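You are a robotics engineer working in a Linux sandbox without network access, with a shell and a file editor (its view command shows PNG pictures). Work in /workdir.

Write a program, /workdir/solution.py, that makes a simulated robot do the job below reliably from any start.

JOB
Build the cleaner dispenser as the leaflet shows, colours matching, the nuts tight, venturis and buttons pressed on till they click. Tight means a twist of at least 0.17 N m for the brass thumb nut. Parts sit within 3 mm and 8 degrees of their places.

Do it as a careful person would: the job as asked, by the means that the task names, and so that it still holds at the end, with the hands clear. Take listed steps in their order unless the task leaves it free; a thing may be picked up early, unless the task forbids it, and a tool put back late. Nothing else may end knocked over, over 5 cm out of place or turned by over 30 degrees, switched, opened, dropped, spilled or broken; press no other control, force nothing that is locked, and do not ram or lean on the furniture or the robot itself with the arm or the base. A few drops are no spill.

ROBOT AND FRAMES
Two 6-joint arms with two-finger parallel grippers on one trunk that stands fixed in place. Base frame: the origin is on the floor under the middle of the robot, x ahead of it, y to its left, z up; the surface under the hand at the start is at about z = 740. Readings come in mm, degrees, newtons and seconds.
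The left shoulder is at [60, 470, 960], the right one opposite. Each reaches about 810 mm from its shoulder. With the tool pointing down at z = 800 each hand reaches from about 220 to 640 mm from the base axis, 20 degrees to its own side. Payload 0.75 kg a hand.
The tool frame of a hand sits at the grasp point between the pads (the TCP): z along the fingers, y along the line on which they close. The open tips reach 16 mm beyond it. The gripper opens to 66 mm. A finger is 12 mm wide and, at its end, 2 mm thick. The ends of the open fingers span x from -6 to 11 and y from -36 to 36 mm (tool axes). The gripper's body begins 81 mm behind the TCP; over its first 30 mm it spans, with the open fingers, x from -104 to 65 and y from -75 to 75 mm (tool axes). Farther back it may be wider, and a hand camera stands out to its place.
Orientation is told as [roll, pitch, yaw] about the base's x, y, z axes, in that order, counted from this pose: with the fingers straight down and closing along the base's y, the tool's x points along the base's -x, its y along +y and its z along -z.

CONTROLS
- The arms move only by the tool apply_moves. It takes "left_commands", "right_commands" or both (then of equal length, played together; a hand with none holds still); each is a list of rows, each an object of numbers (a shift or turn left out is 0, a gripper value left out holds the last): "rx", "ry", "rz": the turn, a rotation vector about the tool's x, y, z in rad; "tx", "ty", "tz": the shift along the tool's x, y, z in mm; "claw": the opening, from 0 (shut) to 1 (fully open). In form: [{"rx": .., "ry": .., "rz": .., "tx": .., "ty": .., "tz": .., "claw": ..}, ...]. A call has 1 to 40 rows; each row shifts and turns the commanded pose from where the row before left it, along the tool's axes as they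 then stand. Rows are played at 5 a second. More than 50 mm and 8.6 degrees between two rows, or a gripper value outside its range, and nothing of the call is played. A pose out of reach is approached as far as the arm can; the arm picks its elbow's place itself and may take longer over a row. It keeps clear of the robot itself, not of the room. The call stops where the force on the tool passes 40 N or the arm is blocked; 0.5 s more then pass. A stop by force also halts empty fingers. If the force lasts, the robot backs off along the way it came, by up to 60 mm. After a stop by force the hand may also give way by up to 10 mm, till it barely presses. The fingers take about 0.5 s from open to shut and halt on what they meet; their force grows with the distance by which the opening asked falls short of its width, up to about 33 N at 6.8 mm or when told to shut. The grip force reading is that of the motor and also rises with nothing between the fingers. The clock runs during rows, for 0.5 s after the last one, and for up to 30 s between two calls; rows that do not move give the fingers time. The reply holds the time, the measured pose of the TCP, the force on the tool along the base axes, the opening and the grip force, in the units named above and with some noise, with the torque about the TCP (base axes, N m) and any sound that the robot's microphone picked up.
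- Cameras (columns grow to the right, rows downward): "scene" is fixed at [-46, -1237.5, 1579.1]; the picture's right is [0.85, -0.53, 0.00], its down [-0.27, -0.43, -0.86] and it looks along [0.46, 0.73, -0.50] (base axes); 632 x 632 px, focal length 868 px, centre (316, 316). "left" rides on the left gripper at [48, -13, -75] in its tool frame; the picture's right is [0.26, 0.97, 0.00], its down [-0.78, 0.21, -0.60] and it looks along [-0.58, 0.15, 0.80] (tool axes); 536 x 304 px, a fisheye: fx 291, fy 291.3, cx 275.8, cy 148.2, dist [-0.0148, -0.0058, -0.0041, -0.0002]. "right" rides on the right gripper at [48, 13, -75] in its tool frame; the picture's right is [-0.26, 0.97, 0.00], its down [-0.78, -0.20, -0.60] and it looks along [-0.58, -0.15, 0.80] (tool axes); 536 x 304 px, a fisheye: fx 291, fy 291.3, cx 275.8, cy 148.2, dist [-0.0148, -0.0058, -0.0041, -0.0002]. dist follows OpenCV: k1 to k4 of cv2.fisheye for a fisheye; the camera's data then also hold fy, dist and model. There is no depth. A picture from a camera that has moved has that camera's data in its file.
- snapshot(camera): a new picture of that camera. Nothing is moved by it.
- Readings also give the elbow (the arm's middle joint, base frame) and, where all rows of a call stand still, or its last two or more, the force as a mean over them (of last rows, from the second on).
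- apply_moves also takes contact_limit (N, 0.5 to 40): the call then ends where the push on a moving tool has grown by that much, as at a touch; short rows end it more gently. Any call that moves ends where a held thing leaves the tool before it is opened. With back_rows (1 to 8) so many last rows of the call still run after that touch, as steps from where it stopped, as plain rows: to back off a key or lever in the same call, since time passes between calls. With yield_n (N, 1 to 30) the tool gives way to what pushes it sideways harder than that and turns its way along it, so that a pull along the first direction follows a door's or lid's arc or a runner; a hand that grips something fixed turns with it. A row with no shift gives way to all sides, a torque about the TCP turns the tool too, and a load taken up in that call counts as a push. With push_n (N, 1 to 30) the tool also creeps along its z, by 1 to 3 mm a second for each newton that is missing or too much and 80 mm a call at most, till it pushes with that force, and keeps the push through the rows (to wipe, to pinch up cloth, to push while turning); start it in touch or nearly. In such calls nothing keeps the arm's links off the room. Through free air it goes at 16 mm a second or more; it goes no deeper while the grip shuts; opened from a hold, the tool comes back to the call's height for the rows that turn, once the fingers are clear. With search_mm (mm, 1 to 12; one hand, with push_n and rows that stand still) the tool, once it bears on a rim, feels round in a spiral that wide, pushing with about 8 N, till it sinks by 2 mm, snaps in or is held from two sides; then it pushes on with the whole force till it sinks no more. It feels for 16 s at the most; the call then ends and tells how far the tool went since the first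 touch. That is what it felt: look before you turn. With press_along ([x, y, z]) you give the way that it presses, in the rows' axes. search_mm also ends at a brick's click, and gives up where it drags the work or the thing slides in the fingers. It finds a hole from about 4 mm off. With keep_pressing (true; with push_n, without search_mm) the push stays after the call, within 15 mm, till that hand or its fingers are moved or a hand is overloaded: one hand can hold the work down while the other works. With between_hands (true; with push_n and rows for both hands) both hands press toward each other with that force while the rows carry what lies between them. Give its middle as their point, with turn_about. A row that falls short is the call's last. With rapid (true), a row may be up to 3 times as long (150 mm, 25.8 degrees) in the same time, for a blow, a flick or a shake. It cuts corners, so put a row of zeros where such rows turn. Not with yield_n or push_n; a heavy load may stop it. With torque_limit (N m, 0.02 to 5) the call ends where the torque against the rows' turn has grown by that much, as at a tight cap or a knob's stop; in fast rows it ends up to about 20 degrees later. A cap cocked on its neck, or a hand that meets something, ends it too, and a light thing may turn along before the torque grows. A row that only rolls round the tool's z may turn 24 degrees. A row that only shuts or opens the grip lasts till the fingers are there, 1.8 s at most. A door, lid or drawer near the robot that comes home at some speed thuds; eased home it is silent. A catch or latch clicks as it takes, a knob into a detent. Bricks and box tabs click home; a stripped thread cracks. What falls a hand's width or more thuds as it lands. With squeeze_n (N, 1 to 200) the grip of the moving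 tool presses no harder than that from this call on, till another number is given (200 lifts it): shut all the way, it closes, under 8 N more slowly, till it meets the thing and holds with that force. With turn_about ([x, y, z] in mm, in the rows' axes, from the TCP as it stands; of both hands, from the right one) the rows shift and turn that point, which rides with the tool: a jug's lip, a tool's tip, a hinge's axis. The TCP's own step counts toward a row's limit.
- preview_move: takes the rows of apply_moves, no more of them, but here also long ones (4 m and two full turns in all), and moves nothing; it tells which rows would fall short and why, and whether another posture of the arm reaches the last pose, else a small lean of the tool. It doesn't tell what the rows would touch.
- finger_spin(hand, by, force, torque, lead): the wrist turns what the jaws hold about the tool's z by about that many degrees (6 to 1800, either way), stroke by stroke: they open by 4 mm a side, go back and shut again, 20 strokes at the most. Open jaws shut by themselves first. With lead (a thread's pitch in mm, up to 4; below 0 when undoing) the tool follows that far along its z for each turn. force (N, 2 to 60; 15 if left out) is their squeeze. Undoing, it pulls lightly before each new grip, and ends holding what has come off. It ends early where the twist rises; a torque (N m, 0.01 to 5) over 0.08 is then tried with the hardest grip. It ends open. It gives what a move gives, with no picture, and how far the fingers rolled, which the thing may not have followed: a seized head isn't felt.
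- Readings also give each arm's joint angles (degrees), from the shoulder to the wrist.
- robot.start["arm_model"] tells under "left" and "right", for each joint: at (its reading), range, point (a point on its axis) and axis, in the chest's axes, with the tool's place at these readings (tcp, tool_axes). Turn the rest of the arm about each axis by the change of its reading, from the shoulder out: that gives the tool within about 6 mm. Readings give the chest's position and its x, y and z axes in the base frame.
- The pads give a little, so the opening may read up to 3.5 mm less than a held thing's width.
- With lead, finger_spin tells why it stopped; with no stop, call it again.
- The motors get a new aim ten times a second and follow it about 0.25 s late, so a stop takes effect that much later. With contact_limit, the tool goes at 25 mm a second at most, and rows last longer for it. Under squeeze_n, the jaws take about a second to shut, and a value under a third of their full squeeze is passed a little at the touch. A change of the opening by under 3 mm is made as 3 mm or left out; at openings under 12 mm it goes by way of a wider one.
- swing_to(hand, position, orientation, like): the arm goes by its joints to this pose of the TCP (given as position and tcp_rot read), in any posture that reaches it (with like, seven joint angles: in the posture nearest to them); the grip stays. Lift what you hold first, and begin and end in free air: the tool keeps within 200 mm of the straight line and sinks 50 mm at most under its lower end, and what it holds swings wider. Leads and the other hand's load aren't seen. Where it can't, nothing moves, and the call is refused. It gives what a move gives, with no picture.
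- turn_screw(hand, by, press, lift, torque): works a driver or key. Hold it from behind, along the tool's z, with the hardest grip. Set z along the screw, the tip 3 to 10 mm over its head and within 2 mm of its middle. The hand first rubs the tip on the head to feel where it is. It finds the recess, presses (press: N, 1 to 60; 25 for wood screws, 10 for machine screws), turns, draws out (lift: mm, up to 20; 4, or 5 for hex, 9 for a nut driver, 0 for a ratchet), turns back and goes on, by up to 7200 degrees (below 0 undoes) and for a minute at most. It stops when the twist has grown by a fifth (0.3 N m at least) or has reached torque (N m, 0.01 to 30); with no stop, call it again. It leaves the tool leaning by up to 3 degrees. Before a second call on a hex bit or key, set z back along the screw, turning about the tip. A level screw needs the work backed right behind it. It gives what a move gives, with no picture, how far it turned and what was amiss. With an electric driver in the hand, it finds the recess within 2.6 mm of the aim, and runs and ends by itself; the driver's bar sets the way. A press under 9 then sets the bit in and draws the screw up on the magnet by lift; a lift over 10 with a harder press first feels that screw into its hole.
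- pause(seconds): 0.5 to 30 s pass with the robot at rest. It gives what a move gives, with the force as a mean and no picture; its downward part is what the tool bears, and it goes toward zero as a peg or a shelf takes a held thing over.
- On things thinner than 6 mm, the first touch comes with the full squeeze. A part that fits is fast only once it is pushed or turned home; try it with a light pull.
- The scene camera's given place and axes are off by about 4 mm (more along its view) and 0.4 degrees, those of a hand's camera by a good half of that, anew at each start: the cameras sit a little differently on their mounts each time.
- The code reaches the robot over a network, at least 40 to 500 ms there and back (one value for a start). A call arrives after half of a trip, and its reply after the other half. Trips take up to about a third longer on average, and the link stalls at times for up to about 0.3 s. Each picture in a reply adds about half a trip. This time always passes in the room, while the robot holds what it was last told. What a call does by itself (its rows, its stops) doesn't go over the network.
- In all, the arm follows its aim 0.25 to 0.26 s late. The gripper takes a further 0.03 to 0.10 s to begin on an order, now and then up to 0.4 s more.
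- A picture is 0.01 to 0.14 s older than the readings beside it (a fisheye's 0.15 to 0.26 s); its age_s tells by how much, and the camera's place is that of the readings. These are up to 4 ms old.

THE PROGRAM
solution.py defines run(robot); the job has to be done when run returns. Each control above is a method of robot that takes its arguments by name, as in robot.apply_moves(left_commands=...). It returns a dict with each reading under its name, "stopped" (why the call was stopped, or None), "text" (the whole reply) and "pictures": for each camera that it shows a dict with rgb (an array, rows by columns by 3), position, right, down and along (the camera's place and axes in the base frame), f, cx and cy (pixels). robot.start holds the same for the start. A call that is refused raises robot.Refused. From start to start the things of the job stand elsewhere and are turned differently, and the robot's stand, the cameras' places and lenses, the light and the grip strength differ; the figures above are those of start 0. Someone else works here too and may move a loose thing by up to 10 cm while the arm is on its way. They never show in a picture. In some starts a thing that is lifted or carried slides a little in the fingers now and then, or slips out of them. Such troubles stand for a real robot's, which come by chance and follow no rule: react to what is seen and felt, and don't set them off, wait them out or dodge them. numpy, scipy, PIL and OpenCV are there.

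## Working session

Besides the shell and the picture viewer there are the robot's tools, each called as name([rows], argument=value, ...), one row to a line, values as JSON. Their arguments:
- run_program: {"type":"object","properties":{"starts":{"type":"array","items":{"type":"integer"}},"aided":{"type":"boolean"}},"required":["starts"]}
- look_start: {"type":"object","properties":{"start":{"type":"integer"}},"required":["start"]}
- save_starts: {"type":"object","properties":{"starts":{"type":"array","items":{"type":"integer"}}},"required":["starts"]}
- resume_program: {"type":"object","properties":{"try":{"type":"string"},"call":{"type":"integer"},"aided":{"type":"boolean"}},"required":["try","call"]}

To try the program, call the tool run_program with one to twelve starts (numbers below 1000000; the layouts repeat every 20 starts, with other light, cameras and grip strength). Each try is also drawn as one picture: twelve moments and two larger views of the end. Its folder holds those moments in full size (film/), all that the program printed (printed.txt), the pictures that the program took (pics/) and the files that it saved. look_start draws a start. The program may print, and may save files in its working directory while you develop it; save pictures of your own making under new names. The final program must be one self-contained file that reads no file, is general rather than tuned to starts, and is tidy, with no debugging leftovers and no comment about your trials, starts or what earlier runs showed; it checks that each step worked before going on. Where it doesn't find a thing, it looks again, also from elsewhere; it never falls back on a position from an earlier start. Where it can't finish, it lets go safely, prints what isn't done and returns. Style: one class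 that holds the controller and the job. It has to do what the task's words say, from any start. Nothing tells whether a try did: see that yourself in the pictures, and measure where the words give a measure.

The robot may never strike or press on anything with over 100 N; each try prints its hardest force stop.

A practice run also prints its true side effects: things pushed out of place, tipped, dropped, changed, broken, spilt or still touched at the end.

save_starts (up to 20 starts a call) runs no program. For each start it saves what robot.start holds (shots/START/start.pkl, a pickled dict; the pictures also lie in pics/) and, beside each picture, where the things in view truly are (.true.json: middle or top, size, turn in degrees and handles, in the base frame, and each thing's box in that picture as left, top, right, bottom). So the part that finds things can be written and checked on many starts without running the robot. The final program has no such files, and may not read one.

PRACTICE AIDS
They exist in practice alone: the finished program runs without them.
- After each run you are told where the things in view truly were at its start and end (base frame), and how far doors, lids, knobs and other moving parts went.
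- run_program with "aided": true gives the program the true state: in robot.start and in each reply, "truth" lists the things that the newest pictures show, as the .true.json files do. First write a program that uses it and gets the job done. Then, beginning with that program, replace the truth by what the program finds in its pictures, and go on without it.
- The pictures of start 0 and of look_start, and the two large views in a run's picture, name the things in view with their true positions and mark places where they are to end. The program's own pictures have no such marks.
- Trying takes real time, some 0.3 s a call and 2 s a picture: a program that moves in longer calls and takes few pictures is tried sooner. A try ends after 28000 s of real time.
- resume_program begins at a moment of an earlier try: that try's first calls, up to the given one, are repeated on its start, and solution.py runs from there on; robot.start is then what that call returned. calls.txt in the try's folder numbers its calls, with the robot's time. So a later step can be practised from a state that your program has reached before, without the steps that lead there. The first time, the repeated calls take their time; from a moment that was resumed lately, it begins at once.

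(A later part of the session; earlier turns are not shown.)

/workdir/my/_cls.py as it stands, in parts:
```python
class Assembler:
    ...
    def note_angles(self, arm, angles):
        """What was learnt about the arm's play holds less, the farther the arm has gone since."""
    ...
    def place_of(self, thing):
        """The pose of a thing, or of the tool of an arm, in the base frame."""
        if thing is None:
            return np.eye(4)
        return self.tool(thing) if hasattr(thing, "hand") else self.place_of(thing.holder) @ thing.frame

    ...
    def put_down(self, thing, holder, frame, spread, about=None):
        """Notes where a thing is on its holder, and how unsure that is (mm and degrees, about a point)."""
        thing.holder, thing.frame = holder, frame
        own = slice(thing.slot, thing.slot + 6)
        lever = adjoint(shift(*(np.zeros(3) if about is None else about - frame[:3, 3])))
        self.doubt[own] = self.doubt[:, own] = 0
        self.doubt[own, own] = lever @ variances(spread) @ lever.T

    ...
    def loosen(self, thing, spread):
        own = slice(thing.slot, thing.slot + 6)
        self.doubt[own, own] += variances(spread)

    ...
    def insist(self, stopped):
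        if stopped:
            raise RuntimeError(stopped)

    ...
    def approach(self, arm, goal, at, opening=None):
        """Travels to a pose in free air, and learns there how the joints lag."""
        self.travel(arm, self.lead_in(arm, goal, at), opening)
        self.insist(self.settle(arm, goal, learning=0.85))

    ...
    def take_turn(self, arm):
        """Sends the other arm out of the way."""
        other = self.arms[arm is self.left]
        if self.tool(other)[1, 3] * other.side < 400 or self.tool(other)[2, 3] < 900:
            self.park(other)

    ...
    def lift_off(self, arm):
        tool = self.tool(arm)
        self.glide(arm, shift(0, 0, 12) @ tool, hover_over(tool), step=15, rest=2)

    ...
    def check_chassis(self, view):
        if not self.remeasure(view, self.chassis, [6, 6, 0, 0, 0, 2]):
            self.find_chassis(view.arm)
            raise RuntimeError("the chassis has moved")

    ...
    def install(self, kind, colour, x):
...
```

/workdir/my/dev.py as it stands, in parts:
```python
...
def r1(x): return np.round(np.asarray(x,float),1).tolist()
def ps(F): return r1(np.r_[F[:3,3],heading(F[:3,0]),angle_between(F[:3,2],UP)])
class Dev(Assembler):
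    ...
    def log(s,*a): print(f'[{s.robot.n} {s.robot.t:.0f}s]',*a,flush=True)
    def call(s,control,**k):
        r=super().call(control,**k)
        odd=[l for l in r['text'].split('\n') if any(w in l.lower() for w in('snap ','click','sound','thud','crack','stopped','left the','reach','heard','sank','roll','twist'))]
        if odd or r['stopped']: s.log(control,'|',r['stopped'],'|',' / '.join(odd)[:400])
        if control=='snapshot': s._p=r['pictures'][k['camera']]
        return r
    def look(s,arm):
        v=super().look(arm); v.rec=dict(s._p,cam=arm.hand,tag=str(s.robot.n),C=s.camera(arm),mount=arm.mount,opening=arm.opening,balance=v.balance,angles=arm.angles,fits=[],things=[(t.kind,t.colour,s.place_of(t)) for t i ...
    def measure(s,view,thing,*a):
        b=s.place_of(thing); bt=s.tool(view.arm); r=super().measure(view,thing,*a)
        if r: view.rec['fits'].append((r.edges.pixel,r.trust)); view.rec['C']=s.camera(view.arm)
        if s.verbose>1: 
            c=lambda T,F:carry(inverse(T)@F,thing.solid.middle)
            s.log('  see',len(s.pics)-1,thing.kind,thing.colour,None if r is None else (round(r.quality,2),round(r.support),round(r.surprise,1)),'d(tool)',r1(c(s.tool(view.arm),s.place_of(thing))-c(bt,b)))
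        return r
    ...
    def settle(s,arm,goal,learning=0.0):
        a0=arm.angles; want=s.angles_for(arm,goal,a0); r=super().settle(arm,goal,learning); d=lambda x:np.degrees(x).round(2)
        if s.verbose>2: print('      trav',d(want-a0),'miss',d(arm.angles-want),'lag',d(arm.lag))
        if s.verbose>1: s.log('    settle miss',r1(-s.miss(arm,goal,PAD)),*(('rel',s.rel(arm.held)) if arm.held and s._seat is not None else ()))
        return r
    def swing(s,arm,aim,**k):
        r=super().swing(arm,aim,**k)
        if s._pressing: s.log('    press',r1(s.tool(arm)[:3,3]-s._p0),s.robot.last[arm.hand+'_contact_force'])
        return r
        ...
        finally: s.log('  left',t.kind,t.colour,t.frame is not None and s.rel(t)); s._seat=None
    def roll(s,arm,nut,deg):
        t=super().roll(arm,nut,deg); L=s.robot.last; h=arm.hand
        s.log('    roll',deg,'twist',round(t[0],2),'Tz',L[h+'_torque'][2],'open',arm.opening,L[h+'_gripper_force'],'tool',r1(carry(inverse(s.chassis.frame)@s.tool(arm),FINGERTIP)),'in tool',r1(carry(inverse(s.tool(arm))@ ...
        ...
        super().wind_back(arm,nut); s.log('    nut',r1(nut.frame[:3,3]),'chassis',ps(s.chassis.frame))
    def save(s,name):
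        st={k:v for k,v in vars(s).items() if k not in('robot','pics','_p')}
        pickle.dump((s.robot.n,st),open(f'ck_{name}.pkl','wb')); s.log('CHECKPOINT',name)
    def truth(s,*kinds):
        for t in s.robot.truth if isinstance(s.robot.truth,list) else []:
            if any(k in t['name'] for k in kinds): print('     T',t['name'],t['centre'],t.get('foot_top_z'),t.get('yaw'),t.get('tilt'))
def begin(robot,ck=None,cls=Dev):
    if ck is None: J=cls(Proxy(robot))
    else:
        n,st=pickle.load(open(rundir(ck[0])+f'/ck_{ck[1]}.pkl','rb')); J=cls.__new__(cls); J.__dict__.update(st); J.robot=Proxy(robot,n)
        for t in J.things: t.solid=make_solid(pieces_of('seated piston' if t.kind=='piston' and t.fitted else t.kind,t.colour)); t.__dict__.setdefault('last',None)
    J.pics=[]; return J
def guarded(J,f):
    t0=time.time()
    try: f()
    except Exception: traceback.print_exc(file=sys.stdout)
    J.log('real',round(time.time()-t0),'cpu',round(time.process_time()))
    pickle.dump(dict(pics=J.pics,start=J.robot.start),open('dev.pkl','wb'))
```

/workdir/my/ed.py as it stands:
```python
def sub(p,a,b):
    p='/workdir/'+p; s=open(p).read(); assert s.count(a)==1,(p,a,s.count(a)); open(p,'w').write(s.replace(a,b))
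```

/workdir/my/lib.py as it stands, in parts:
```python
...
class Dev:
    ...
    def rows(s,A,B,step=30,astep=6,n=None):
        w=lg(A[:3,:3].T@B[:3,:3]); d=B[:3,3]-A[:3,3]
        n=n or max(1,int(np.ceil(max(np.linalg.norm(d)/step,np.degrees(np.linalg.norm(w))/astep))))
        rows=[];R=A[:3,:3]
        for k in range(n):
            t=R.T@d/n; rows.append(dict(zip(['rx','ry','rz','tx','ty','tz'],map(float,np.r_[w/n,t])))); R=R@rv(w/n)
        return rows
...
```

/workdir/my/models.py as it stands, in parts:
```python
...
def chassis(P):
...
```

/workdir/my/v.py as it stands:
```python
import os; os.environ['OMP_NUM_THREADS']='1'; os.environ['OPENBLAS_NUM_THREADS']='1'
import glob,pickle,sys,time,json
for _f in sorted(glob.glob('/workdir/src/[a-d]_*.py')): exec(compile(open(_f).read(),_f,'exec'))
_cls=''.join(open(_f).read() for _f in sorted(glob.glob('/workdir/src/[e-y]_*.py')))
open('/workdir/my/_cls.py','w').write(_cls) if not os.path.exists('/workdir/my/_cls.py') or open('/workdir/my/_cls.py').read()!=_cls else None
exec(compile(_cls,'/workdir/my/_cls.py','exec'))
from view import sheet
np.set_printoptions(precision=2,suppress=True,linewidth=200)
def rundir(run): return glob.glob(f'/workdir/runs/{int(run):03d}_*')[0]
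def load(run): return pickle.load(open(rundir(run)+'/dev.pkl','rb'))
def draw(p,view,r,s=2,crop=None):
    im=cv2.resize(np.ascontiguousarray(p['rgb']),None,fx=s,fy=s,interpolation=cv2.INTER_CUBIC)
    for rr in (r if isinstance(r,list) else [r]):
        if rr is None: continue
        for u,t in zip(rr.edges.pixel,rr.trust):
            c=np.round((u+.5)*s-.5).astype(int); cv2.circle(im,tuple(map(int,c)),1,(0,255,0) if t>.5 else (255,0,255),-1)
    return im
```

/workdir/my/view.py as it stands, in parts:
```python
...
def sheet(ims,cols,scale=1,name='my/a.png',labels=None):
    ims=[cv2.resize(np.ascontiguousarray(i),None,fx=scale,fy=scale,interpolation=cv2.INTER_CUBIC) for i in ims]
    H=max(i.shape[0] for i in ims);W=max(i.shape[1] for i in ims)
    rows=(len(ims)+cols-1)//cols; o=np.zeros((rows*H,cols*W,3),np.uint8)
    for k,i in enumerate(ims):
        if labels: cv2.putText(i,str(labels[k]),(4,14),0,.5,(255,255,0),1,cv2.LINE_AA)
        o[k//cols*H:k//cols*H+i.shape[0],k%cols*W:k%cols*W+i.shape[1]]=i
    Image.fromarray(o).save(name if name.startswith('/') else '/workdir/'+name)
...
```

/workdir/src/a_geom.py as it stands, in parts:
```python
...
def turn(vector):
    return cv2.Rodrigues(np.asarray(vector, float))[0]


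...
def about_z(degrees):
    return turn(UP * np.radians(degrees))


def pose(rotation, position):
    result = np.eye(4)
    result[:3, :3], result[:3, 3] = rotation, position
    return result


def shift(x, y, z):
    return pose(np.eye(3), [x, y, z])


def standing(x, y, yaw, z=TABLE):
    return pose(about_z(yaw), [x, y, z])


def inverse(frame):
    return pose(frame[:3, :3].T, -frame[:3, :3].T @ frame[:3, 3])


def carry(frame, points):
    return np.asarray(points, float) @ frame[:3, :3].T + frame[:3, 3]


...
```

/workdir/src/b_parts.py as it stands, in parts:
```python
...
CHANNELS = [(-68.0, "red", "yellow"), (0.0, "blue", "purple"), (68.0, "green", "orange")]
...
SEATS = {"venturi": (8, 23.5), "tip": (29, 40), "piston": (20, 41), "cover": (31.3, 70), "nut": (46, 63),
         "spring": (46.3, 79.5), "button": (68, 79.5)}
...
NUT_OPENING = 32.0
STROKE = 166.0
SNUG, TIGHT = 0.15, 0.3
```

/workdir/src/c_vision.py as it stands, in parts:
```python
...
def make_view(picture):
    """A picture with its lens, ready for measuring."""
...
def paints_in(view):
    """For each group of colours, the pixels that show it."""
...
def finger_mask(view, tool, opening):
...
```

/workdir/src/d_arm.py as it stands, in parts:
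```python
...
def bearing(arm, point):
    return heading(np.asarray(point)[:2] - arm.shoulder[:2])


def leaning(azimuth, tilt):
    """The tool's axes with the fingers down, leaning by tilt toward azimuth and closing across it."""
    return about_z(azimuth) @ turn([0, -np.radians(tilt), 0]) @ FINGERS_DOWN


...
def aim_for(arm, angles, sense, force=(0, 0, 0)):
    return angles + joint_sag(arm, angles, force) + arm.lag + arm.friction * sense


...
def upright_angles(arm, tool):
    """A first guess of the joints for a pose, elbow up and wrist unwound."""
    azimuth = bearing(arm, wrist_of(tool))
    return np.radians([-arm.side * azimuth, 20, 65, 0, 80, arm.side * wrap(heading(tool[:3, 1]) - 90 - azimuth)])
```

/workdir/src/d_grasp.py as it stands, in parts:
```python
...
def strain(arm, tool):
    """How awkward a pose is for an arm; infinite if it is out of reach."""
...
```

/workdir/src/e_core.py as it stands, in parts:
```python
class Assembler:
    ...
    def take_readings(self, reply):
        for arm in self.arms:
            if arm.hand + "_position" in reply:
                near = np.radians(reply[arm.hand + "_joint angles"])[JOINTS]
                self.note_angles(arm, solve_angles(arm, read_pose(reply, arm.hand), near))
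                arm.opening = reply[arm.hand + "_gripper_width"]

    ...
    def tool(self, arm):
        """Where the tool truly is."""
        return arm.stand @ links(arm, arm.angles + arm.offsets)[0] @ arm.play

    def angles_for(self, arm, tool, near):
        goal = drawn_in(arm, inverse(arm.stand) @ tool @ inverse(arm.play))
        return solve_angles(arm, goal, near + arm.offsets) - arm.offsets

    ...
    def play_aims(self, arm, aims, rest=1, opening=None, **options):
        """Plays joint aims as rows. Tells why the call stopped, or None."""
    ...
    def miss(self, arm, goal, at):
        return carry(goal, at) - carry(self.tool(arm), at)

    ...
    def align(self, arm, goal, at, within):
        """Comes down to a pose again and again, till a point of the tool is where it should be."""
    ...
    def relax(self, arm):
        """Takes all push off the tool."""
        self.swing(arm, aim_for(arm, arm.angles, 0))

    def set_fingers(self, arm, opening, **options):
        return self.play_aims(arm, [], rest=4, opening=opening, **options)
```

View /workdir/my/a.png

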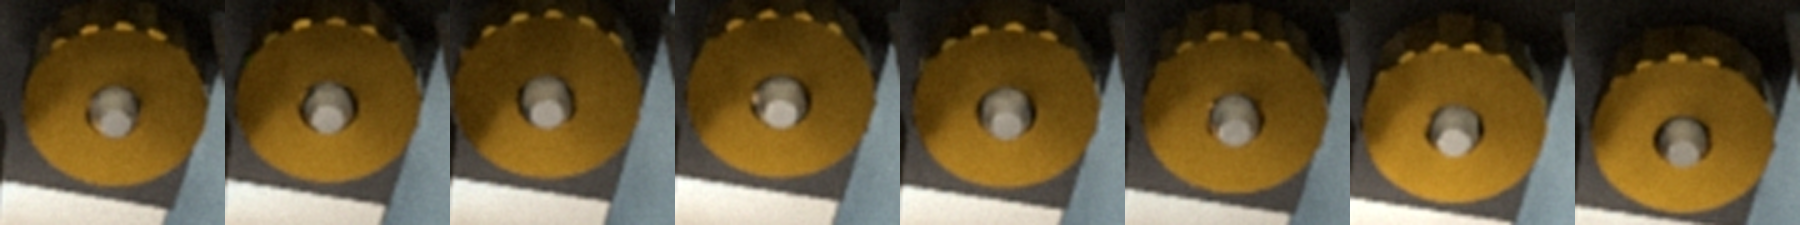

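```bash
cd /workdir/my
cat > ../src/k_nut.py <<'E'

    # ------------------------------------------------------------ tightening

    def around_nut(self, arm, nut, degrees):
        """The tool over a nut, rolled clockwise. Only the wrist's joints have to move to keep the pads' middle on the nut."""
        wrist = carry(self.place_of(nut), (WRIST + FINGERTIP[2] + 3.5) * UP)
        axes = leaning(bearing(arm, wrist), 0) @ about_z(degrees) @ turn([0, -PAD[0] / (WRIST + PAD[2]), 0])
        return pose(axes, wrist + WRIST * axes[:, 2])

    def roll_aims(self, arm, nut, rolls):
        tools = [self.around_nut(arm, nut, degrees) for degrees in rolls]
        return [aim_for(arm, self.angles_for(arm, tool, upright_angles(arm, tool)), 0) for tool in tools]

    def turn_nut(self, arm, nut, rolls, twist):
        """Grips a nut and rolls the wrist through some angles. Tells whether it met that twist (N m)."""
        self.set_fingers(arm, 0)
        if abs(arm.opening - GRIPS["nut"][0][2]) > 2:
            raise RuntimeError("the fingers did not close on the nut")
        stopped = self.play_aims(arm, self.roll_aims(arm, nut, rolls), rest=0, torque_limit=twist)
        met = "torque" in (stopped or "") or arm.torque[2] > SNUG + WRIST_FRICTION
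        self.relax(arm)
        self.set_fingers(arm, NUT_OPENING)
        self.insist(not met and stopped)
        return met

    def wind_back(self, arm, nut, degrees):
        """Rolls the open fingers back, looks how far the nut has got and centres them on it."""
        for aim in self.roll_aims(arm, nut, [0] * int(-arm.side * arm.angles[5] > 0.5) + [degrees]):
            self.insist(self.swing(arm, aim, wait=False))
        self.call("pause", seconds=0.5)
        self.loosen(self.chassis, [0.7, 0.7, 0, 0, 0, 0.3])
        self.loosen(nut, [0, 0, 1, 0, 0, 0])
        if not self.measure(self.look(arm), nut):
            raise RuntimeError("the nut is not to be seen on its stud")
        for _ in range(4):
            if np.linalg.norm(self.miss(arm, self.around_nut(arm, nut, degrees), PAD) * [1, 1, 0.7]) > 1.5:
                self.insist(self.settle(arm, self.around_nut(arm, nut, degrees), learning=0.5))

    def tighten(self, nut):
        """Turns a nut down by strokes of the wrist till it is snug, and then slowly till it is tight."""
        arm = min(self.arms, key=lambda arm: strain(arm, self.around_nut(arm, nut, 0)))
        self.take_turn(arm)
        self.approach(arm, shift(0, 0, 25) @ self.around_nut(arm, nut, 0), PAD, NUT_OPENING)
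        view = self.look(arm)
        self.check_chassis(view)
        self.measure(view, nut)
        self.align(arm, shift(0, 0, 12) @ self.around_nut(arm, nut, 0), PAD, 1.0)
        self.insist(self.settle(arm, self.around_nut(arm, nut, 0)))
        for _ in range(14):
            self.wind_back(arm, nut, -STROKE)
            if self.turn_nut(arm, nut, np.linspace(-STROKE, STROKE, 41)[1:], SNUG):
                self.wind_back(arm, nut, 0)
                if self.turn_nut(arm, nut, np.arange(1.5, 25, 1.5), TIGHT) and nut.frame[2, 3] < SEATS["nut"][0] + 3.5:
                    return self.lift_off(arm)
        raise RuntimeError("the nut does not get tight")
E
python3 - <<'E'
import sys; sys.path.insert(0,'/workdir/my')
from ed import sub
sub('src/b_parts.py','SNUG, TIGHT = 0.15, 0.3','SNUG, TIGHT, WRIST_FRICTION = 0.21, 0.3, 0.11')
sub('src/b_parts.py','STROKE = 166.0','STROKE = 163.0')
sub('src/e_core.py','''                arm.opening = reply[arm.hand + "_gripper_width"]''','''                arm.opening, arm.torque = reply[arm.hand + "_gripper_width"], reply[arm.hand + "_torque"]''')
s=open('/workdir/my/dev.py').read()
a=s.index('    def roll(s'); b=s.index('    def save(')
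s=s[:a]+'''    def play_aims(s,arm,aims,**k):
        r=super().play_aims(arm,aims,**k)
        if 'torque_limit' in k: s.log('    turned to',r1(np.degrees(arm.angles[5])),'lim',k['torque_limit'],'Tz',arm.torque[2],'open',arm.opening,'in tool',r1(carry(inverse(s.tool(arm))@s.place_of(s._nut),9*UP)),s.robot.last[arm.hand+'_contact_force'])
        return r
    def wind_back(s,arm,nut,deg):
        s._nut=nut; super().wind_back(arm,nut,deg); s.log('    nut',r1(nut.frame[:3,3]),'chassis',ps(s.chassis.frame),'in tool',r1(carry(inverse(s.tool(arm))@s.place_of(nut),9*UP)))
'''+s[b:]
s=s.replace("st={k:v for k,v in vars(s).items() if k not in('robot','pics','_p')}","st={k:v for k,v in vars(s).items() if k not in('robot','pics','_p','_nut')}")
open('/workdir/my/dev.py','w').write(s)
E
cat > ../solution.py <<'E'
import sys; sys.path.insert(0,'/workdir/my')
from dev import *
def run(robot):
    J=begin(robot,(30,'nut_on')); J.verbose=2; J.robot.n=537
    def f():
        arm=J.right; t=arm.held; arm.held=None; J.take_readings(robot.start); J.put_down(t,J.chassis,shift(110.5,46.4,47.),[.3,.3,1,.3,.3,.1])
        J.chassis.frame=standing(293.9,-71.9,-85.1); J.loosen(J.chassis,[1,1,0,0,0,.3]); J.relax(arm)
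        J.wind_back(arm,t,0); J.lift_off(arm); J._seat=None
        J.tighten(t); t.fitted=True; J.save('nut1')
        J.install('nut',None,-110); J.truth('chassis'); J.save('nuts')
        for x,_,_ in CHANNELS: J.install('spring',None,x); J.truth('spring')
        J.save('springs')
        for x,c,_ in CHANNELS: J.install('button',c,x); J.truth('button','spring','piston')
        J.save('buttons')
    guarded(J,f)
E
python3 -c "import dev"
```

```text
(no output)
```

resume_program(try="032_start4", call=537, aided=true)

```text
start 4: the program ran to its end; ended at 1128 s after 59 calls; force stops 0; side effects: mix nut is still touched; picture: runs/035_start4/film.png
truly, at the start (base frame, mm): dispenser chassis middle [520.0, -13.0, 771.0], turned -81.0 degrees; red piston middle [558.0, 241.0, 770.0], turned 121.0 degrees; yellow metering tip middle [705.0, 256.0, 758.0], turned 99.0 degrees; return spring middle [463.0, -244.0, 751.0], turned 70.0 degrees; blue piston middle [611.0, 349.0, 770.0], turned 93.0 degrees; purple metering tip middle [693.0, 335.0, 758.0], turned 99.0 degrees; return spring middle [376.0, -225.0, 751.0], turned 54.0 degrees; green piston middle [618.0, 216.0, 770.0], turned 65.0 degrees; orange metering tip middle [699.0, 296.0, 758.0], turned 99.0 degrees; return spring middle [384.0, -339.0, 751.0], turned 129.0 degrees; valve cover middle [693.0, -371.0, 747.0], turned -82.0 degrees; venturi middle [359.0, 134.0, 756.0], turned -51.0 degrees; red push button middle [510.0, -384.0, 749.0], turned 101.0 degrees; venturi middle [462.0, 236.0, 756.0], turned -111.0 degrees; blue push button middle [597.0, -285.0, 749.0], turned 76.0 degrees; venturi middle [503.0, 306.0, 756.0], turned -84.0 degrees
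truly, at the end (base frame, mm): dispenser chassis middle [283.0, -55.0, 771.0], turned -88.0 degrees; red piston middle [326.0, 5.0, 790.0], turned 93.0 degrees; yellow metering tip middle [271.0, 4.0, 785.0], turned 40.0 degrees; return spring middle [463.0, -244.0, 751.0], turned 70.0 degrees; blue piston middle [328.0, -62.0, 790.0], turned 34.0 degrees; purple metering tip middle [272.0, -64.0, 785.0], turned 26.0 degrees; return spring middle [362.0, -269.0, 751.0], turned 54.0 degrees; green piston middle [330.0, -130.0, 790.0], turned 23.0 degrees; orange metering tip middle [274.0, -132.0, 785.0], turned 40.0 degrees; return spring middle [384.0, -339.0, 751.0], turned 129.0 degrees; valve cover middle [328.0, -62.0, 779.0], turned -88.0 degrees; venturi middle [267.0, -132.0, 764.0], turned -88.0 degrees; red push button middle [510.0, -384.0, 749.0], turned 101.0 degrees; venturi middle [264.0, 4.0, 764.0], turned -88.0 degrees; blue push button middle [525.0, -281.0, 749.0], turned 76.0 degrees; venturi middle [265.0, -64.0, 764.0], turned -88.0 degrees
05s]     nut [110.5, 46.4, 48.1] chassis [293.2, -72.4, 740.0, -85.3, 0.0] in tool [3.6, -0.1, 12.2]
[550 1013s]     settle miss [0.5, 0.3, -0.3]
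[551 1013s]   see 1 chassis steel (0.59, 260, 1.8) d(tool) [-0.3, 0.2, 0.3]
[551 1013s]   see 1 nut brass (0.69, 42, 0.4) d(tool) [-0.0, -0.0, -0.3]
[554 1018s]     settle miss [-0.9, -0.5, -0.3]
[557 1022s]     settle miss [-0.1, 0.4, -0.6]
[559 1025s]     settle miss [-0.9, -0.4, -0.2]
[562 1029s]   see 2 nut brass (0.52, 34, 2.2) d(tool) [1.6, 0.1, 0.1]
[564 1032s]     settle miss [-0.7, 0.2, -0.2]
[564 1032s]     nut [110.6, 46.4, 48.5] chassis [294.0, -71.9, 740.0, -85.1, 0.0] in tool [4.1, 0.0, 11.5]
[567 1051s]     turned to 166.4 lim 0.21 Tz 0.21 open 24.3 in tool [5.2, 0.7, 11.1] [-1.0, 1.5, -0.5]
[574 1062s]   see 3 nut brass (0.54, 37, 0.2) d(tool) [0.2, 0.1, 0.2]
[576 1066s]     settle miss [-0.4, -0.3, 0.4]
[576 1066s]     nut [110.6, 46.4, 48.3] chassis [294.1, -71.9, 740.0, -85.1, 0.0] in tool [3.9, -0.7, 12.1]
[578 1082s]     turned to 167.2 lim 0.21 Tz 0.2 open 24.2 in tool [4.5, 0.7, 12.4] [-2.6, -1.7, -0.9]
[585 1094s]   see 4 nut brass (0.59, 41, 0.1) d(tool) [0.3, -0.1, -0.0]
[587 1098s]     settle miss [-0.2, -0.8, -0.7]
[587 1098s]     nut [110.6, 46.4, 48.4] chassis [294.2, -71.8, 740.0, -85.0, 0.0] in tool [3.7, -1.3, 10.9]
[589 1115s]     turned to 166.9 lim 0.21 Tz 0.06 open 11.2 in tool [13.4, -4.0, 10.2] [-4.1, -6.3, 2.2]
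[590 1117s] swing_to | stopped (right hand): the held thing left the tool; the commanded pose is now the measured one | stopped (right hand): the held thing left the tool; the commanded pose is now the measured one
[596 1127s]   see 5 nut brass None d(tool) [0.0, 0.0, 0.0]
Traceback (most recent call last):
  File "/workdir/my/dev.py", line 84, in guarded
    try: f()
         ~^^
  File "solution.py", line 9, in f
    J.tighten(t); t.fitted=True; J.save('nut1')
    ~~~~~~~~~^^^
  File "/workdir/my/_cls.py", line 888, in tighten
    self.wind_back(arm, nut, -STROKE)
    ~~~~~~~~~~~~~~^^^^^^^^^^^^^^^^^^^
  File "/workdir/my/dev.py", line 69, in wind_back
    s._nut=nut; super().wind_back(arm,nut,deg); s.log('    nut',r1(nut.frame[:3,3]),'chassis',ps(s.chassis.frame),'in tool',r1(carry(inverse(s.tool(arm))@s.place_of(nut),9*UP)))
                ~~~~~~~~~~~~~~~~~^^^^^^^^^^^^^
  File "/workdir/my/_cls.py", line 872, in wind_back
    raise RuntimeError("the nut is not to be seen on its stud")
RuntimeError: the nut is not to be seen on its stud
[596 1127s] real 179 cpu 3
```

```bash
cd /workdir; cat runs/035*/printed.txt | cut -c1-200
```

```text
[542 1000s]   see 0 nut brass (0.61, 46, 1.7) d(tool) [1.4, 0.3, -1.3]
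[544 1003s]     settle miss [-1.0, -1.1, -1.2]
[546 1005s]     settle miss [0.1, 0.3, 0.5]
[546 1005s]     nut [110.5, 46.4, 48.1] chassis [293.2, -72.4, 740.0, -85.3, 0.0] in tool [3.6, -0.1, 12.2]
[550 1013s]     settle miss [0.5, 0.3, -0.3]
[551 1013s]   see 1 chassis steel (0.59, 260, 1.8) d(tool) [-0.3, 0.2, 0.3]
[551 1013s]   see 1 nut brass (0.69, 42, 0.4) d(tool) [-0.0, -0.0, -0.3]
[554 1018s]     settle miss [-0.9, -0.5, -0.3]
[557 1022s]     settle miss [-0.1, 0.4, -0.6]
[559 1025s]     settle miss [-0.9, -0.4, -0.2]
[562 1029s]   see 2 nut brass (0.52, 34, 2.2) d(tool) [1.6, 0.1, 0.1]
[564 1032s]     settle miss [-0.7, 0.2, -0.2]
[564 1032s]     nut [110.6, 46.4, 48.5] chassis [294.0, -71.9, 740.0, -85.1, 0.0] in tool [4.1, 0.0, 11.5]
[567 1051s]     turned to 166.4 lim 0.21 Tz 0.21 open 24.3 in tool [5.2, 0.7, 11.1] [-1.0, 1.5, -0.5]
[574 1062s]   see 3 nut brass (0.54, 37, 0.2) d(tool) [0.2, 0.1, 0.2]
[576 1066s]     settle miss [-0.4, -0.3, 0.4]
[576 1066s]     nut [110.6, 46.4, 48.3] chassis [294.1, -71.9, 740.0, -85.1, 0.0] in tool [3.9, -0.7, 12.1]
[578 1082s]     turned to 167.2 lim 0.21 Tz 0.2 open 24.2 in tool [4.5, 0.7, 12.4] [-2.6, -1.7, -0.9]
[585 1094s]   see 4 nut brass (0.59, 41, 0.1) d(tool) [0.3, -0.1, -0.0]
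[587 1098s]     settle miss [-0.2, -0.8, -0.7]
[587 1098s]     nut [110.6, 46.4, 48.4] chassis [294.2, -71.8, 740.0, -85.0, 0.0] in tool [3.7, -1.3, 10.9]
[589 1115s]     turned to 166.9 lim 0.21 Tz 0.06 open 11.2 in tool [13.4, -4.0, 10.2] [-4.1, -6.3, 2.2]
[590 1117s] swing_to | stopped (right hand): the held thing left the tool; the commanded pose is now the measured one | stopped (right hand): the held thing left the tool; the commanded pose is now th
[596 1127s]   see 5 nut brass None d(tool) [0.0, 0.0, 0.0]
Traceback (most recent call last):
  File "/workdir/my/dev.py", line 84, in guarded
    try: f()
         ~^^
  File "solution.py", line 9, in f
    J.tighten(t); t.fitted=True; J.save('nut1')
    ~~~~~~~~~^^^
  File "/workdir/my/_cls.py", line 888, in tighten
    self.wind_back(arm, nut, -STROKE)
    ~~~~~~~~~~~~~~^^^^^^^^^^^^^^^^^^^
  File "/workdir/my/dev.py", line 69, in wind_back
    s._nut=nut; super().wind_back(arm,nut,deg); s.log('    nut',r1(nut.frame[:3,3]),'chassis',ps(s.chassis.frame),'in tool',r1(carry(inverse(s.tool(arm))@s.place_of(nut),9*UP)))
                ~~~~~~~~~~~~~~~~~^^^^^^^^^^^^^
  File "/workdir/my/_cls.py", line 872, in wind_back
    raise RuntimeError("the nut is not to be seen on its stud")
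RuntimeError: the nut is not to be seen on its stud
[596 1127s] real 179 cpu 3
```

```bash
cd /workdir; sed -i 's/J.relax(arm)$/J.relax(arm); J.set_fingers(arm,32,squeeze_n=200)/' solution.py; grep -n squeeze solution.py
```

```text
7:        J.chassis.frame=standing(293.9,-71.9,-85.1); J.loosen(J.chassis,[1,1,0,0,0,.3]); J.relax(arm); J.set_fingers(arm,32,squeeze_n=200)
```

resume_program(try="032_start4", call=537, aided=true)

```text
start 4: the program ran to its end; ended at 1156 s after 99 calls; force stops 0; side effects: none; picture: runs/036_start4/film.png
truly, at the start (base frame, mm): dispenser chassis middle [520.0, -13.0, 771.0], turned -81.0 degrees; red piston middle [558.0, 241.0, 770.0], turned 121.0 degrees; yellow metering tip middle [705.0, 256.0, 758.0], turned 99.0 degrees; return spring middle [463.0, -244.0, 751.0], turned 70.0 degrees; blue piston middle [611.0, 349.0, 770.0], turned 93.0 degrees; purple metering tip middle [693.0, 335.0, 758.0], turned 99.0 degrees; return spring middle [376.0, -225.0, 751.0], turned 54.0 degrees; green piston middle [618.0, 216.0, 770.0], turned 65.0 degrees; orange metering tip middle [699.0, 296.0, 758.0], turned 99.0 degrees; return spring middle [384.0, -339.0, 751.0], turned 129.0 degrees; valve cover middle [693.0, -371.0, 747.0], turned -82.0 degrees; venturi middle [359.0, 134.0, 756.0], turned -51.0 degrees; red push button middle [510.0, -384.0, 749.0], turned 101.0 degrees; venturi middle [462.0, 236.0, 756.0], turned -111.0 degrees; blue push button middle [597.0, -285.0, 749.0], turned 76.0 degrees; venturi middle [503.0, 306.0, 756.0], turned -84.0 degrees
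truly, at the end (base frame, mm): dispenser chassis middle [290.0, -48.0, 771.0], turned -84.0 degrees; red piston middle [328.0, 16.0, 790.0], turned 97.0 degrees; yellow metering tip middle [273.0, 10.0, 785.0], turned 45.0 degrees; return spring middle [463.0, -244.0, 751.0], turned 70.0 degrees; blue piston middle [336.0, -52.0, 790.0], turned 38.0 degrees; purple metering tip middle [281.0, -58.0, 785.0], turned 31.0 degrees; return spring middle [362.0, -269.0, 751.0], turned 54.0 degrees; green piston middle [343.0, -119.0, 790.0], turned 27.0 degrees; orange metering tip middle [288.0, -125.0, 785.0], turned 45.0 degrees; return spring middle [384.0, -339.0, 751.0], turned 129.0 degrees; valve cover middle [336.0, -51.0, 779.0], turned -83.0 degrees; venturi middle [281.0, -126.0, 764.0], turned -83.0 degrees; red push button middle [510.0, -384.0, 749.0], turned 101.0 degrees; venturi middle [266.0, 9.0, 764.0], turned -83.0 degrees; blue push button middle [525.0, -281.0, 749.0], turned 76.0 degrees; venturi middle [274.0, -58.0, 764.0], turned -83.0 degrees
   settle miss [0.3, -0.2, 6.2] rel [0.2, 0.3, 17.2, 0.8, 1.3, -0.0]
[598 1096s]   see 6 nut brass (0.53, 29, 0.9) d(tool) [-0.2, 0.0, 0.2]
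[598 1096s]   see 6 chassis steel (0.51, 71, 1.6) d(tool) [0.0, 0.3, -0.2]
[601 1101s]     settle miss [-1.1, 0.2, 0.2] rel [-0.3, -1.0, 20.2, 1.6, 2.4, -0.2]
[604 1105s]     settle miss [-0.0, 0.4, 0.4] rel [-0.4, -0.0, 20.4, 1.3, 2.3, -0.1]
[606 1108s]     settle miss [0.0, 0.0, 6.0] rel [-0.1, 0.0, 17.0, 0.8, 1.3, -0.0]
[608 1110s]   see 7 nut brass (0.52, 29, 0.4) d(tool) [-0.1, 0.0, 0.1]
[608 1110s]   see 7 chassis steel (0.52, 74, 3.2) d(tool) [0.4, 0.1, -0.3]
[611 1114s]     settle miss [-0.7, -0.1, 0.1] rel [0.0, -1.6, 20.1, 1.4, 2.2, 0.1]
[614 1118s]     settle miss [0.1, -0.7, -0.2] rel [0.7, -0.8, 19.8, 1.3, 2.2, 0.1]
[616 1120s]     settle miss [0.1, -0.0, -0.0] rel [0.0, -0.8, 11.0, 0.6, 1.2, 0.0]
[618 1123s]     settle miss [-0.1, -0.4, 0.8] rel [0.4, -0.2, -0.7, -0.1, -0.2, -0.0]
[618 1123s]   leaving [0.4, -0.2, -0.7, -0.1, -0.2, -0.0]
[623 1130s]   see 8 chassis steel (0.57, 86, 1.2) d(tool) [0.0, -0.1, -0.3]
[623 1130s]   see 8 nut brass (0.68, 33, 0.5) d(tool) [0.5, 0.0, -0.0]
[623 1130s]   left nut brass [0.4, -0.2, -0.0, 0.2, -0.1, 0.0]
[627 1144s]     settle miss [-1.2, 1.0, -1.9]
[628 1144s]   see 9 chassis steel (0.6, 254, 0.3) d(tool) [-0.3, -0.1, -0.0]
[628 1144s]   see 9 nut brass (0.68, 40, 4.3) d(tool) [0.4, 0.4, 0.1]
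[631 1149s]     settle miss [0.6, 0.5, -0.1]
[633 1151s]     settle miss [-0.9, 1.0, -1.8]
[636 1156s]   see 10 nut brass None d(tool) [0.0, 0.0, 0.0]
Traceback (most recent call last):
  File "/workdir/my/dev.py", line 84, in guarded
    try: f()
         ~^^
  File "solution.py", line 10, in f
    J.install('nut',None,-110); J.truth('chassis'); J.save('nuts')
    ~~~~~~~~~^^^^^^^^^^^^^^^^^
  File "/workdir/my/_cls.py", line 837, in install
    self.tighten(thing)
    ~~~~~~~~~~~~^^^^^^^
  File "/workdir/my/_cls.py", line 888, in tighten
    self.wind_back(arm, nut, -STROKE)
    ~~~~~~~~~~~~~~^^^^^^^^^^^^^^^^^^^
  File "/workdir/my/dev.py", line 69, in wind_back
    s._nut=nut; super().wind_back(arm,nut,deg); s.log('    nut',r1(nut.frame[:3,3]),'chassis',ps(s.chassis.frame),'in tool',r1(carry(inverse(s.tool(arm))@s.place_of(nut),9*UP)))
                ~~~~~~~~~~~~~~~~~^^^^^^^^^^^^^
  File "/workdir/my/_cls.py", line 872, in wind_back
    raise RuntimeError("the nut is not to be seen on its stud")
RuntimeError: the nut is not to be seen on its stud
[636 1156s] real 165 cpu 8
```

```bash
cd /workdir; grep -v "settle miss" runs/036*/printed.txt | cut -c1-170
```

```text
[543 1002s]   see 0 nut brass (0.6, 46, 1.7) d(tool) [1.5, 0.5, -1.2]
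[545 1005s]     nut [110.5, 46.4, 48.0] chassis [293.1, -72.3, 740.0, -85.3, 0.0] in tool [2.8, 0.4, 11.0]
[550 1012s]   see 1 chassis steel (0.57, 259, 1.6) d(tool) [-0.3, -0.0, 0.4]
[550 1012s]   see 1 nut brass (0.68, 42, 0.4) d(tool) [0.0, -0.1, -0.2]
[558 1025s]   see 2 nut brass (0.53, 36, 3.6) d(tool) [2.1, 0.2, -0.1]
[560 1028s]     nut [110.6, 46.4, 48.6] chassis [294.2, -71.8, 740.0, -85.1, 0.0] in tool [3.8, 0.2, 11.8]
[562 1033s] apply_moves | stopped in row 8 (right hand): the torque grew by the amount asked; the commanded pose is now the measured one | stopped in row 8 (right hand): 
[562 1033s]     turned to -121.3 lim 0.21 Tz -0.39 open 23.2 in tool [1.3, -0.6, 11.6] [-1.7, -1.9, -0.7]
[568 1041s]   see 3 nut brass (0.62, 48, 1.9) d(tool) [1.5, 0.6, 0.3]
[570 1044s]     nut [110.6, 46.4, 48.3] chassis [293.5, -72.1, 740.0, -85.4, 0.0] in tool [4.0, 1.4, 12.8]
[572 1054s]     turned to 27.2 lim 0.3 Tz 0.34 open 23.6 in tool [3.9, 0.4, 13.0] [-3.4, -4.3, -0.3]
[576 1060s] CHECKPOINT nut1
[576 1060s] pick right nut brass [589.8, -212.0, 740.0, 0.0, 0.0] tilt 0 w 24 cost 1.9
[580 1068s]   see 4 nut brass (0.63, 30, 0.2) d(tool) [0.6, 0.1, -0.1]
[587 1078s]   held 23.1 pt [0.1, 0.0, 12.5]
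[591 1087s]   see 5 nut brass (0.52, 29, 22.5) d(tool) [-3.3, 0.1, -1.7]
[591 1087s]   see 5 chassis steel (0.53, 85, 3.8) d(tool) [0.6, 0.1, -0.4]
[598 1096s]   see 6 nut brass (0.53, 29, 0.9) d(tool) [-0.2, 0.0, 0.2]
[598 1096s]   see 6 chassis steel (0.51, 71, 1.6) d(tool) [0.0, 0.3, -0.2]
[608 1110s]   see 7 nut brass (0.52, 29, 0.4) d(tool) [-0.1, 0.0, 0.1]
[608 1110s]   see 7 chassis steel (0.52, 74, 3.2) d(tool) [0.4, 0.1, -0.3]
[618 1123s]   leaving [0.4, -0.2, -0.7, -0.1, -0.2, -0.0]
[623 1130s]   see 8 chassis steel (0.57, 86, 1.2) d(tool) [0.0, -0.1, -0.3]
[623 1130s]   see 8 nut brass (0.68, 33, 0.5) d(tool) [0.5, 0.0, -0.0]
[623 1130s]   left nut brass [0.4, -0.2, -0.0, 0.2, -0.1, 0.0]
[628 1144s]   see 9 chassis steel (0.6, 254, 0.3) d(tool) [-0.3, -0.1, -0.0]
[628 1144s]   see 9 nut brass (0.68, 40, 4.3) d(tool) [0.4, 0.4, 0.1]
[636 1156s]   see 10 nut brass None d(tool) [0.0, 0.0, 0.0]
Traceback (most recent call last):
  File "/workdir/my/dev.py", line 84, in guarded
    try: f()
         ~^^
  File "solution.py", line 10, in f
    J.install('nut',None,-110); J.truth('chassis'); J.save('nuts')
    ~~~~~~~~~^^^^^^^^^^^^^^^^^
  File "/workdir/my/_cls.py", line 837, in install
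    self.tighten(thing)
    ~~~~~~~~~~~~^^^^^^^
  File "/workdir/my/_cls.py", line 888, in tighten
    self.wind_back(arm, nut, -STROKE)
    ~~~~~~~~~~~~~~^^^^^^^^^^^^^^^^^^^
  File "/workdir/my/dev.py", line 69, in wind_back
    s._nut=nut; super().wind_back(arm,nut,deg); s.log('    nut',r1(nut.frame[:3,3]),'chassis',ps(s.chassis.frame),'in tool',r1(carry(inverse(s.tool(arm))@s.place_of(nut),
                ~~~~~~~~~~~~~~~~~^^^^^^^^^^^^^
  File "/workdir/my/_cls.py", line 872, in wind_back
    raise RuntimeError("the nut is not to be seen on its stud")
RuntimeError: the nut is not to be seen on its stud
[636 1156s] real 165 cpu 8
```

```bash
cd /workdir/my; python3 view.py 36 "[4,5,7,8,9,10]" 3 1.1; tail -12 ../runs/036*/calls.txt; python3 - <<'E'
from dev import *
D=load(36)
for k in (9,10): print(np.degrees(D['pics'][k]['angles']),D['pics'][k]['opening'])
E
```

```text
625 1141.2 s apply_moves
626 1142.3 s swing_to
627 1143.6 s pause
628 1144.0 s snapshot
629 1146.3 s swing_to
630 1147.4 s swing_to
631 1148.8 s pause
632 1150.0 s swing_to
633 1151.3 s pause
634 1154.4 s swing_to
635 1155.8 s pause
636 1156.1 s snapshot
[58.42 38.45 75.67 -1.51 66.39  3.49] 31.6
[ 59.54  40.38  77.08  -1.52  64.21 165.96] 31.5
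```

View /workdir/my/a.png

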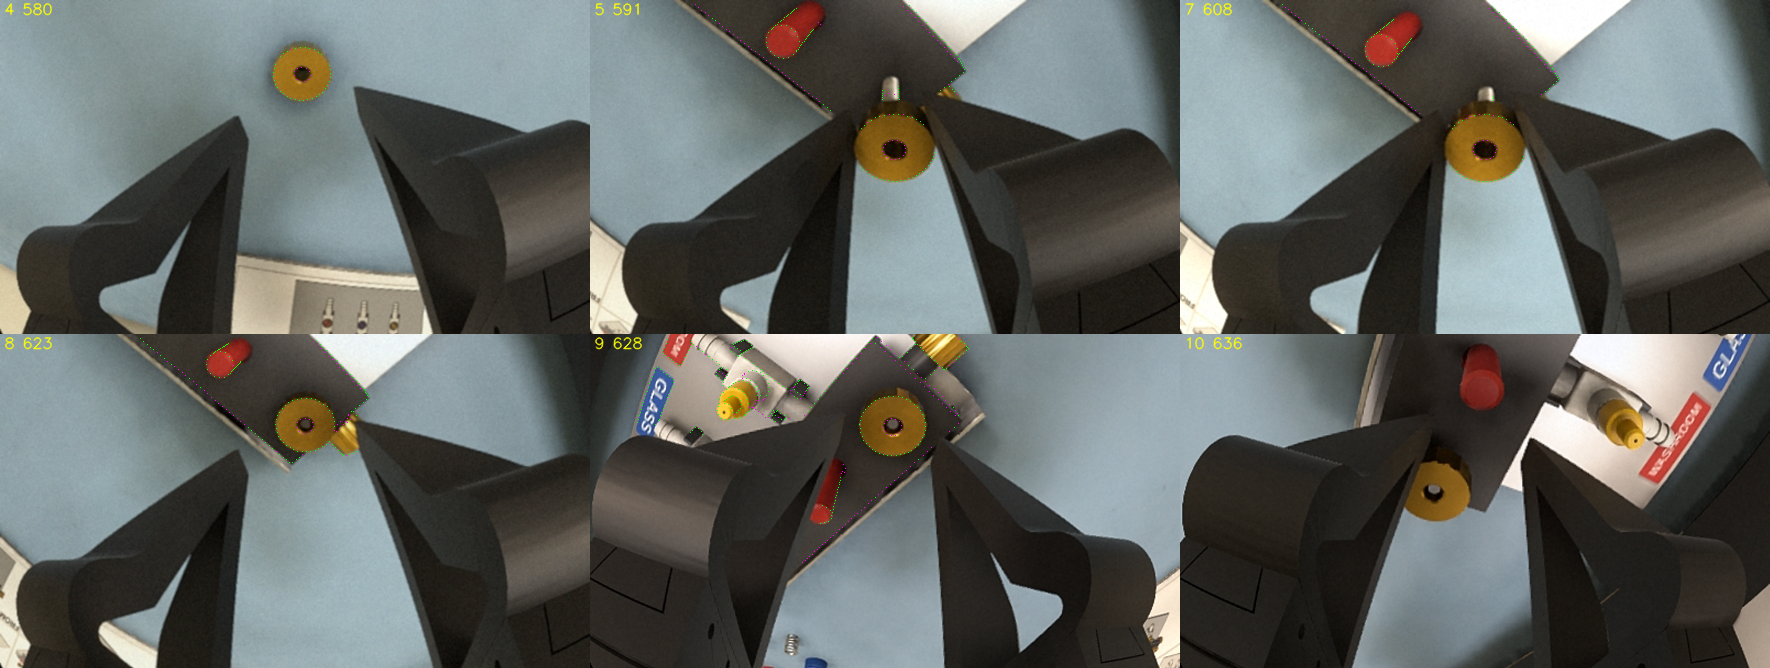

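```bash
cd /workdir/my; cat > t33.py <<'E'
from dev import *
D=load(36)
J=begin(SimpleNamespace(start=D['start'],Refused=Exception),(36,'nut1'))
arm=J.left
def view_of(p):
    v=make_view(p); v.arm=arm; arm.opening=p['opening']; J.note_angles(arm,p['angles']); v.hidden=finger_mask(v,inverse(arm.mount),arm.opening); v.balance=p['balance']; v.paints=paints_in(v); return v
ims=[]
nut=[t for t in J.things if t.kind=='nut' and not t.fitted][0]; J.put_down(nut,J.chassis,shift(-110,47,53.4),[.3,.3,1,.3,.3,.1])
for k in (9,10):
    p=D['pics'][k]; v=view_of(p); print('tool',ps(J.tool(arm)), carry(inverse(J.chassis.frame)@J.tool(arm),FINGERTIP))
    if k==10: J.chassis.frame=shift(-1,14,0)@J.chassis.frame@pose(about_z(2),[0,0,0]); J.loosen(J.chassis,[3,3,6,1,1,2])
    r=J.measure(v,J.chassis,.2); print(k,r and (r.quality,r.support,r.surprise),ps(J.chassis.frame)); r2=J.measure(v,nut,.2); print(nut.frame[:3,3],carry(inverse(J.tool(arm))@J.place_of(nut),9*UP))
    ims.append(draw(p,v,[r,r2],1.6))
sheet(ims,2)
E
python3 t33.py; grep -n "^\[6[23]" ../runs/036*/printed.txt | tail -5; ls ../runs/036*/film
```

```text
tool [331.5, 38.7, 837.2, 122.4, 179.4] [-110.41   45.22   80.  ]
47:[628 1144s]   see 9 nut brass (0.68, 40, 4.3) d(tool) [0.4, 0.4, 0.1]
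48:[631 1149s]     settle miss [0.6, 0.5, -0.1]
49:[633 1151s]     settle miss [-0.9, 1.0, -1.8]
50:[636 1156s]   see 10 nut brass None d(tool) [0.0, 0.0, 0.0]
70:[636 1156s] real 165 cpu 8
00_992s.png
01_992s.png
02_1046s.png
03_1046s.png
04_1046s.png
05_1046s.png
06_1101s.png
07_1101s.png
08_1101s.png
09_1101s.png
10_1156s.png
11_1156s.pngTraceback (most recent call last):
  File "/workdir/my/t33.py", line 12, in <module>
    r=J.measure(v,J.chassis,.2); print(k,r and (r.quality,r.support,r.surprise),ps(J.chassis.frame)); r2=J.measure(v,nut,.2); print(nut.frame[:3,3],carry(inverse(J.tool(arm))@J.place_of(nut),9*UP))
  File "/workdir/my/dev.py", line 28, in measure
    if r: view.rec['fits'].append((r.edges.pixel,r.trust)); view.rec['C']=s.camera(view.arm)
          ^^^^^^^^
AttributeError: 'types.SimpleNamespace' object has no attribute 'rec'
```

View /workdir/my/a.png

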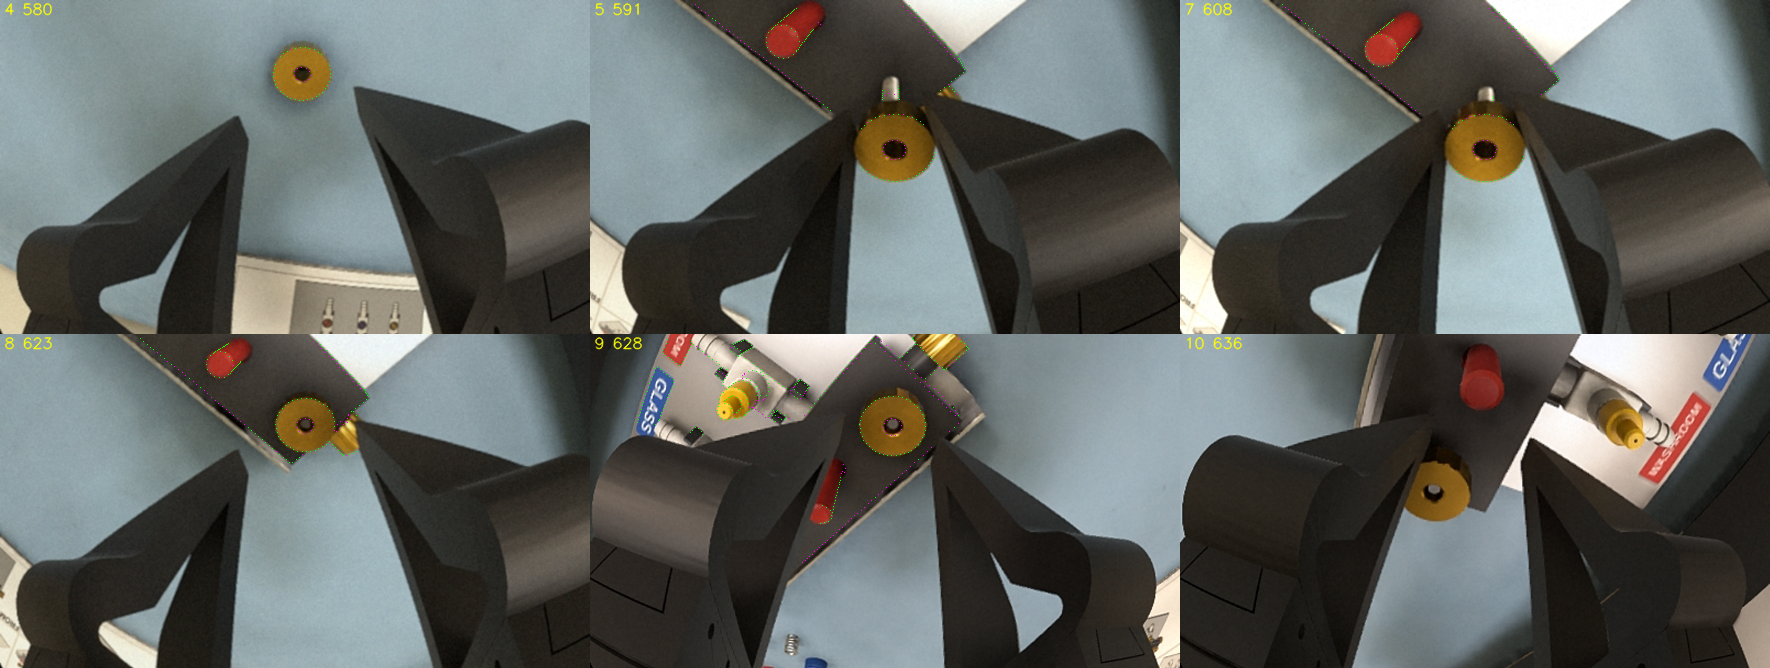

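```bash
cd /workdir/my; sed -i "s/v.arm=arm; arm.opening/v.arm=arm; v.rec={'fits':[]}; arm.opening/" t33.py; python3 t33.py
```

```text
tool [331.5, 38.7, 837.2, 122.4, 179.4] [-110.41   45.22   80.  ]
[576 0s]   see -1 chassis steel (0.61, 253, 1.2) d(tool) [-0.5, -0.2, -0.1]
9 (0.6093344802818065, 253.4831437972315, 1.1736516868101563) [293.7, -72.3, 740.0, -85.5, 0.0]
[576 0s]   see -1 nut brass (0.68, 40, 1.5) d(tool) [0.4, -0.0, -0.4]
[-110.23   46.89   53.67] [ 2.24  1.36 34.38]
tool [320.6, 38.2, 813.6, -76.2, 179.4] [-104.56   36.08   56.31]
[576 0s]   see -1 chassis steel (0.64, 282, 0.3) d(tool) [1.4, -0.2, -0.4]
10 (0.6368502222808392, 282.1246484704118, 0.32087483316002235) [293.3, -59.3, 740.3, -83.6, 0.4]
[576 0s]   see -1 nut brass (0.57, 27, 3.3) d(tool) [0.3, -0.2, 0.9]
[-110.01   47.06   52.95] [-14.36 -10.93  10.91]
```

```bash
cd /workdir; cat > solution.py <<'E'
import sys; sys.path.insert(0,'/workdir/my')
from dev import *
def run(robot):
    J=begin(robot,(36,'nut1')); J.verbose=2; J.robot.n=633
    def f():
        arm=J.left; J.take_readings(robot.start); J.call('pause',seconds=.5); J._seat=None
        nut=[t for t in J.things if t.kind=='nut' and not t.fitted][0]; J.put_down(nut,J.chassis,shift(-110,47,53.4),[.3,.3,1,.3,.3,.1]); J._nut=nut
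        arm.aim=aim_for(arm,arm.angles,0); J.loosen(J.chassis,[1,1,0,0,0,.3]); v=J.look(arm); J.measure(v,J.chassis); J.measure(v,nut)
        def st(tag): J.log(tag,np.degrees(arm.aim-arm.angles).round(2),'in tool',r1(carry(inverse(J.tool(arm))@J.place_of(nut),9*UP)),J.robot.last['left_contact_force'],arm.torque)
        st('start')
        for d in range(0,-170,-20):
            J.swing(arm,J.roll_aims(arm,nut,[d])[0]); st(d); v=J.look(arm); J.loosen(J.chassis,[.5,.5,0,0,0,.2]); J.measure(v,J.chassis); J.truth('chassis')
        for d in (0,-163):
            r=J.swing(arm,J.roll_aims(arm,nut,[d])[0]); st(d); v=J.look(arm); J.loosen(J.chassis,[.5,.5,0,0,0,.2]); J.measure(v,J.chassis); J.truth('chassis')
    guarded(J,f)
E
```

```text
(no output)
```

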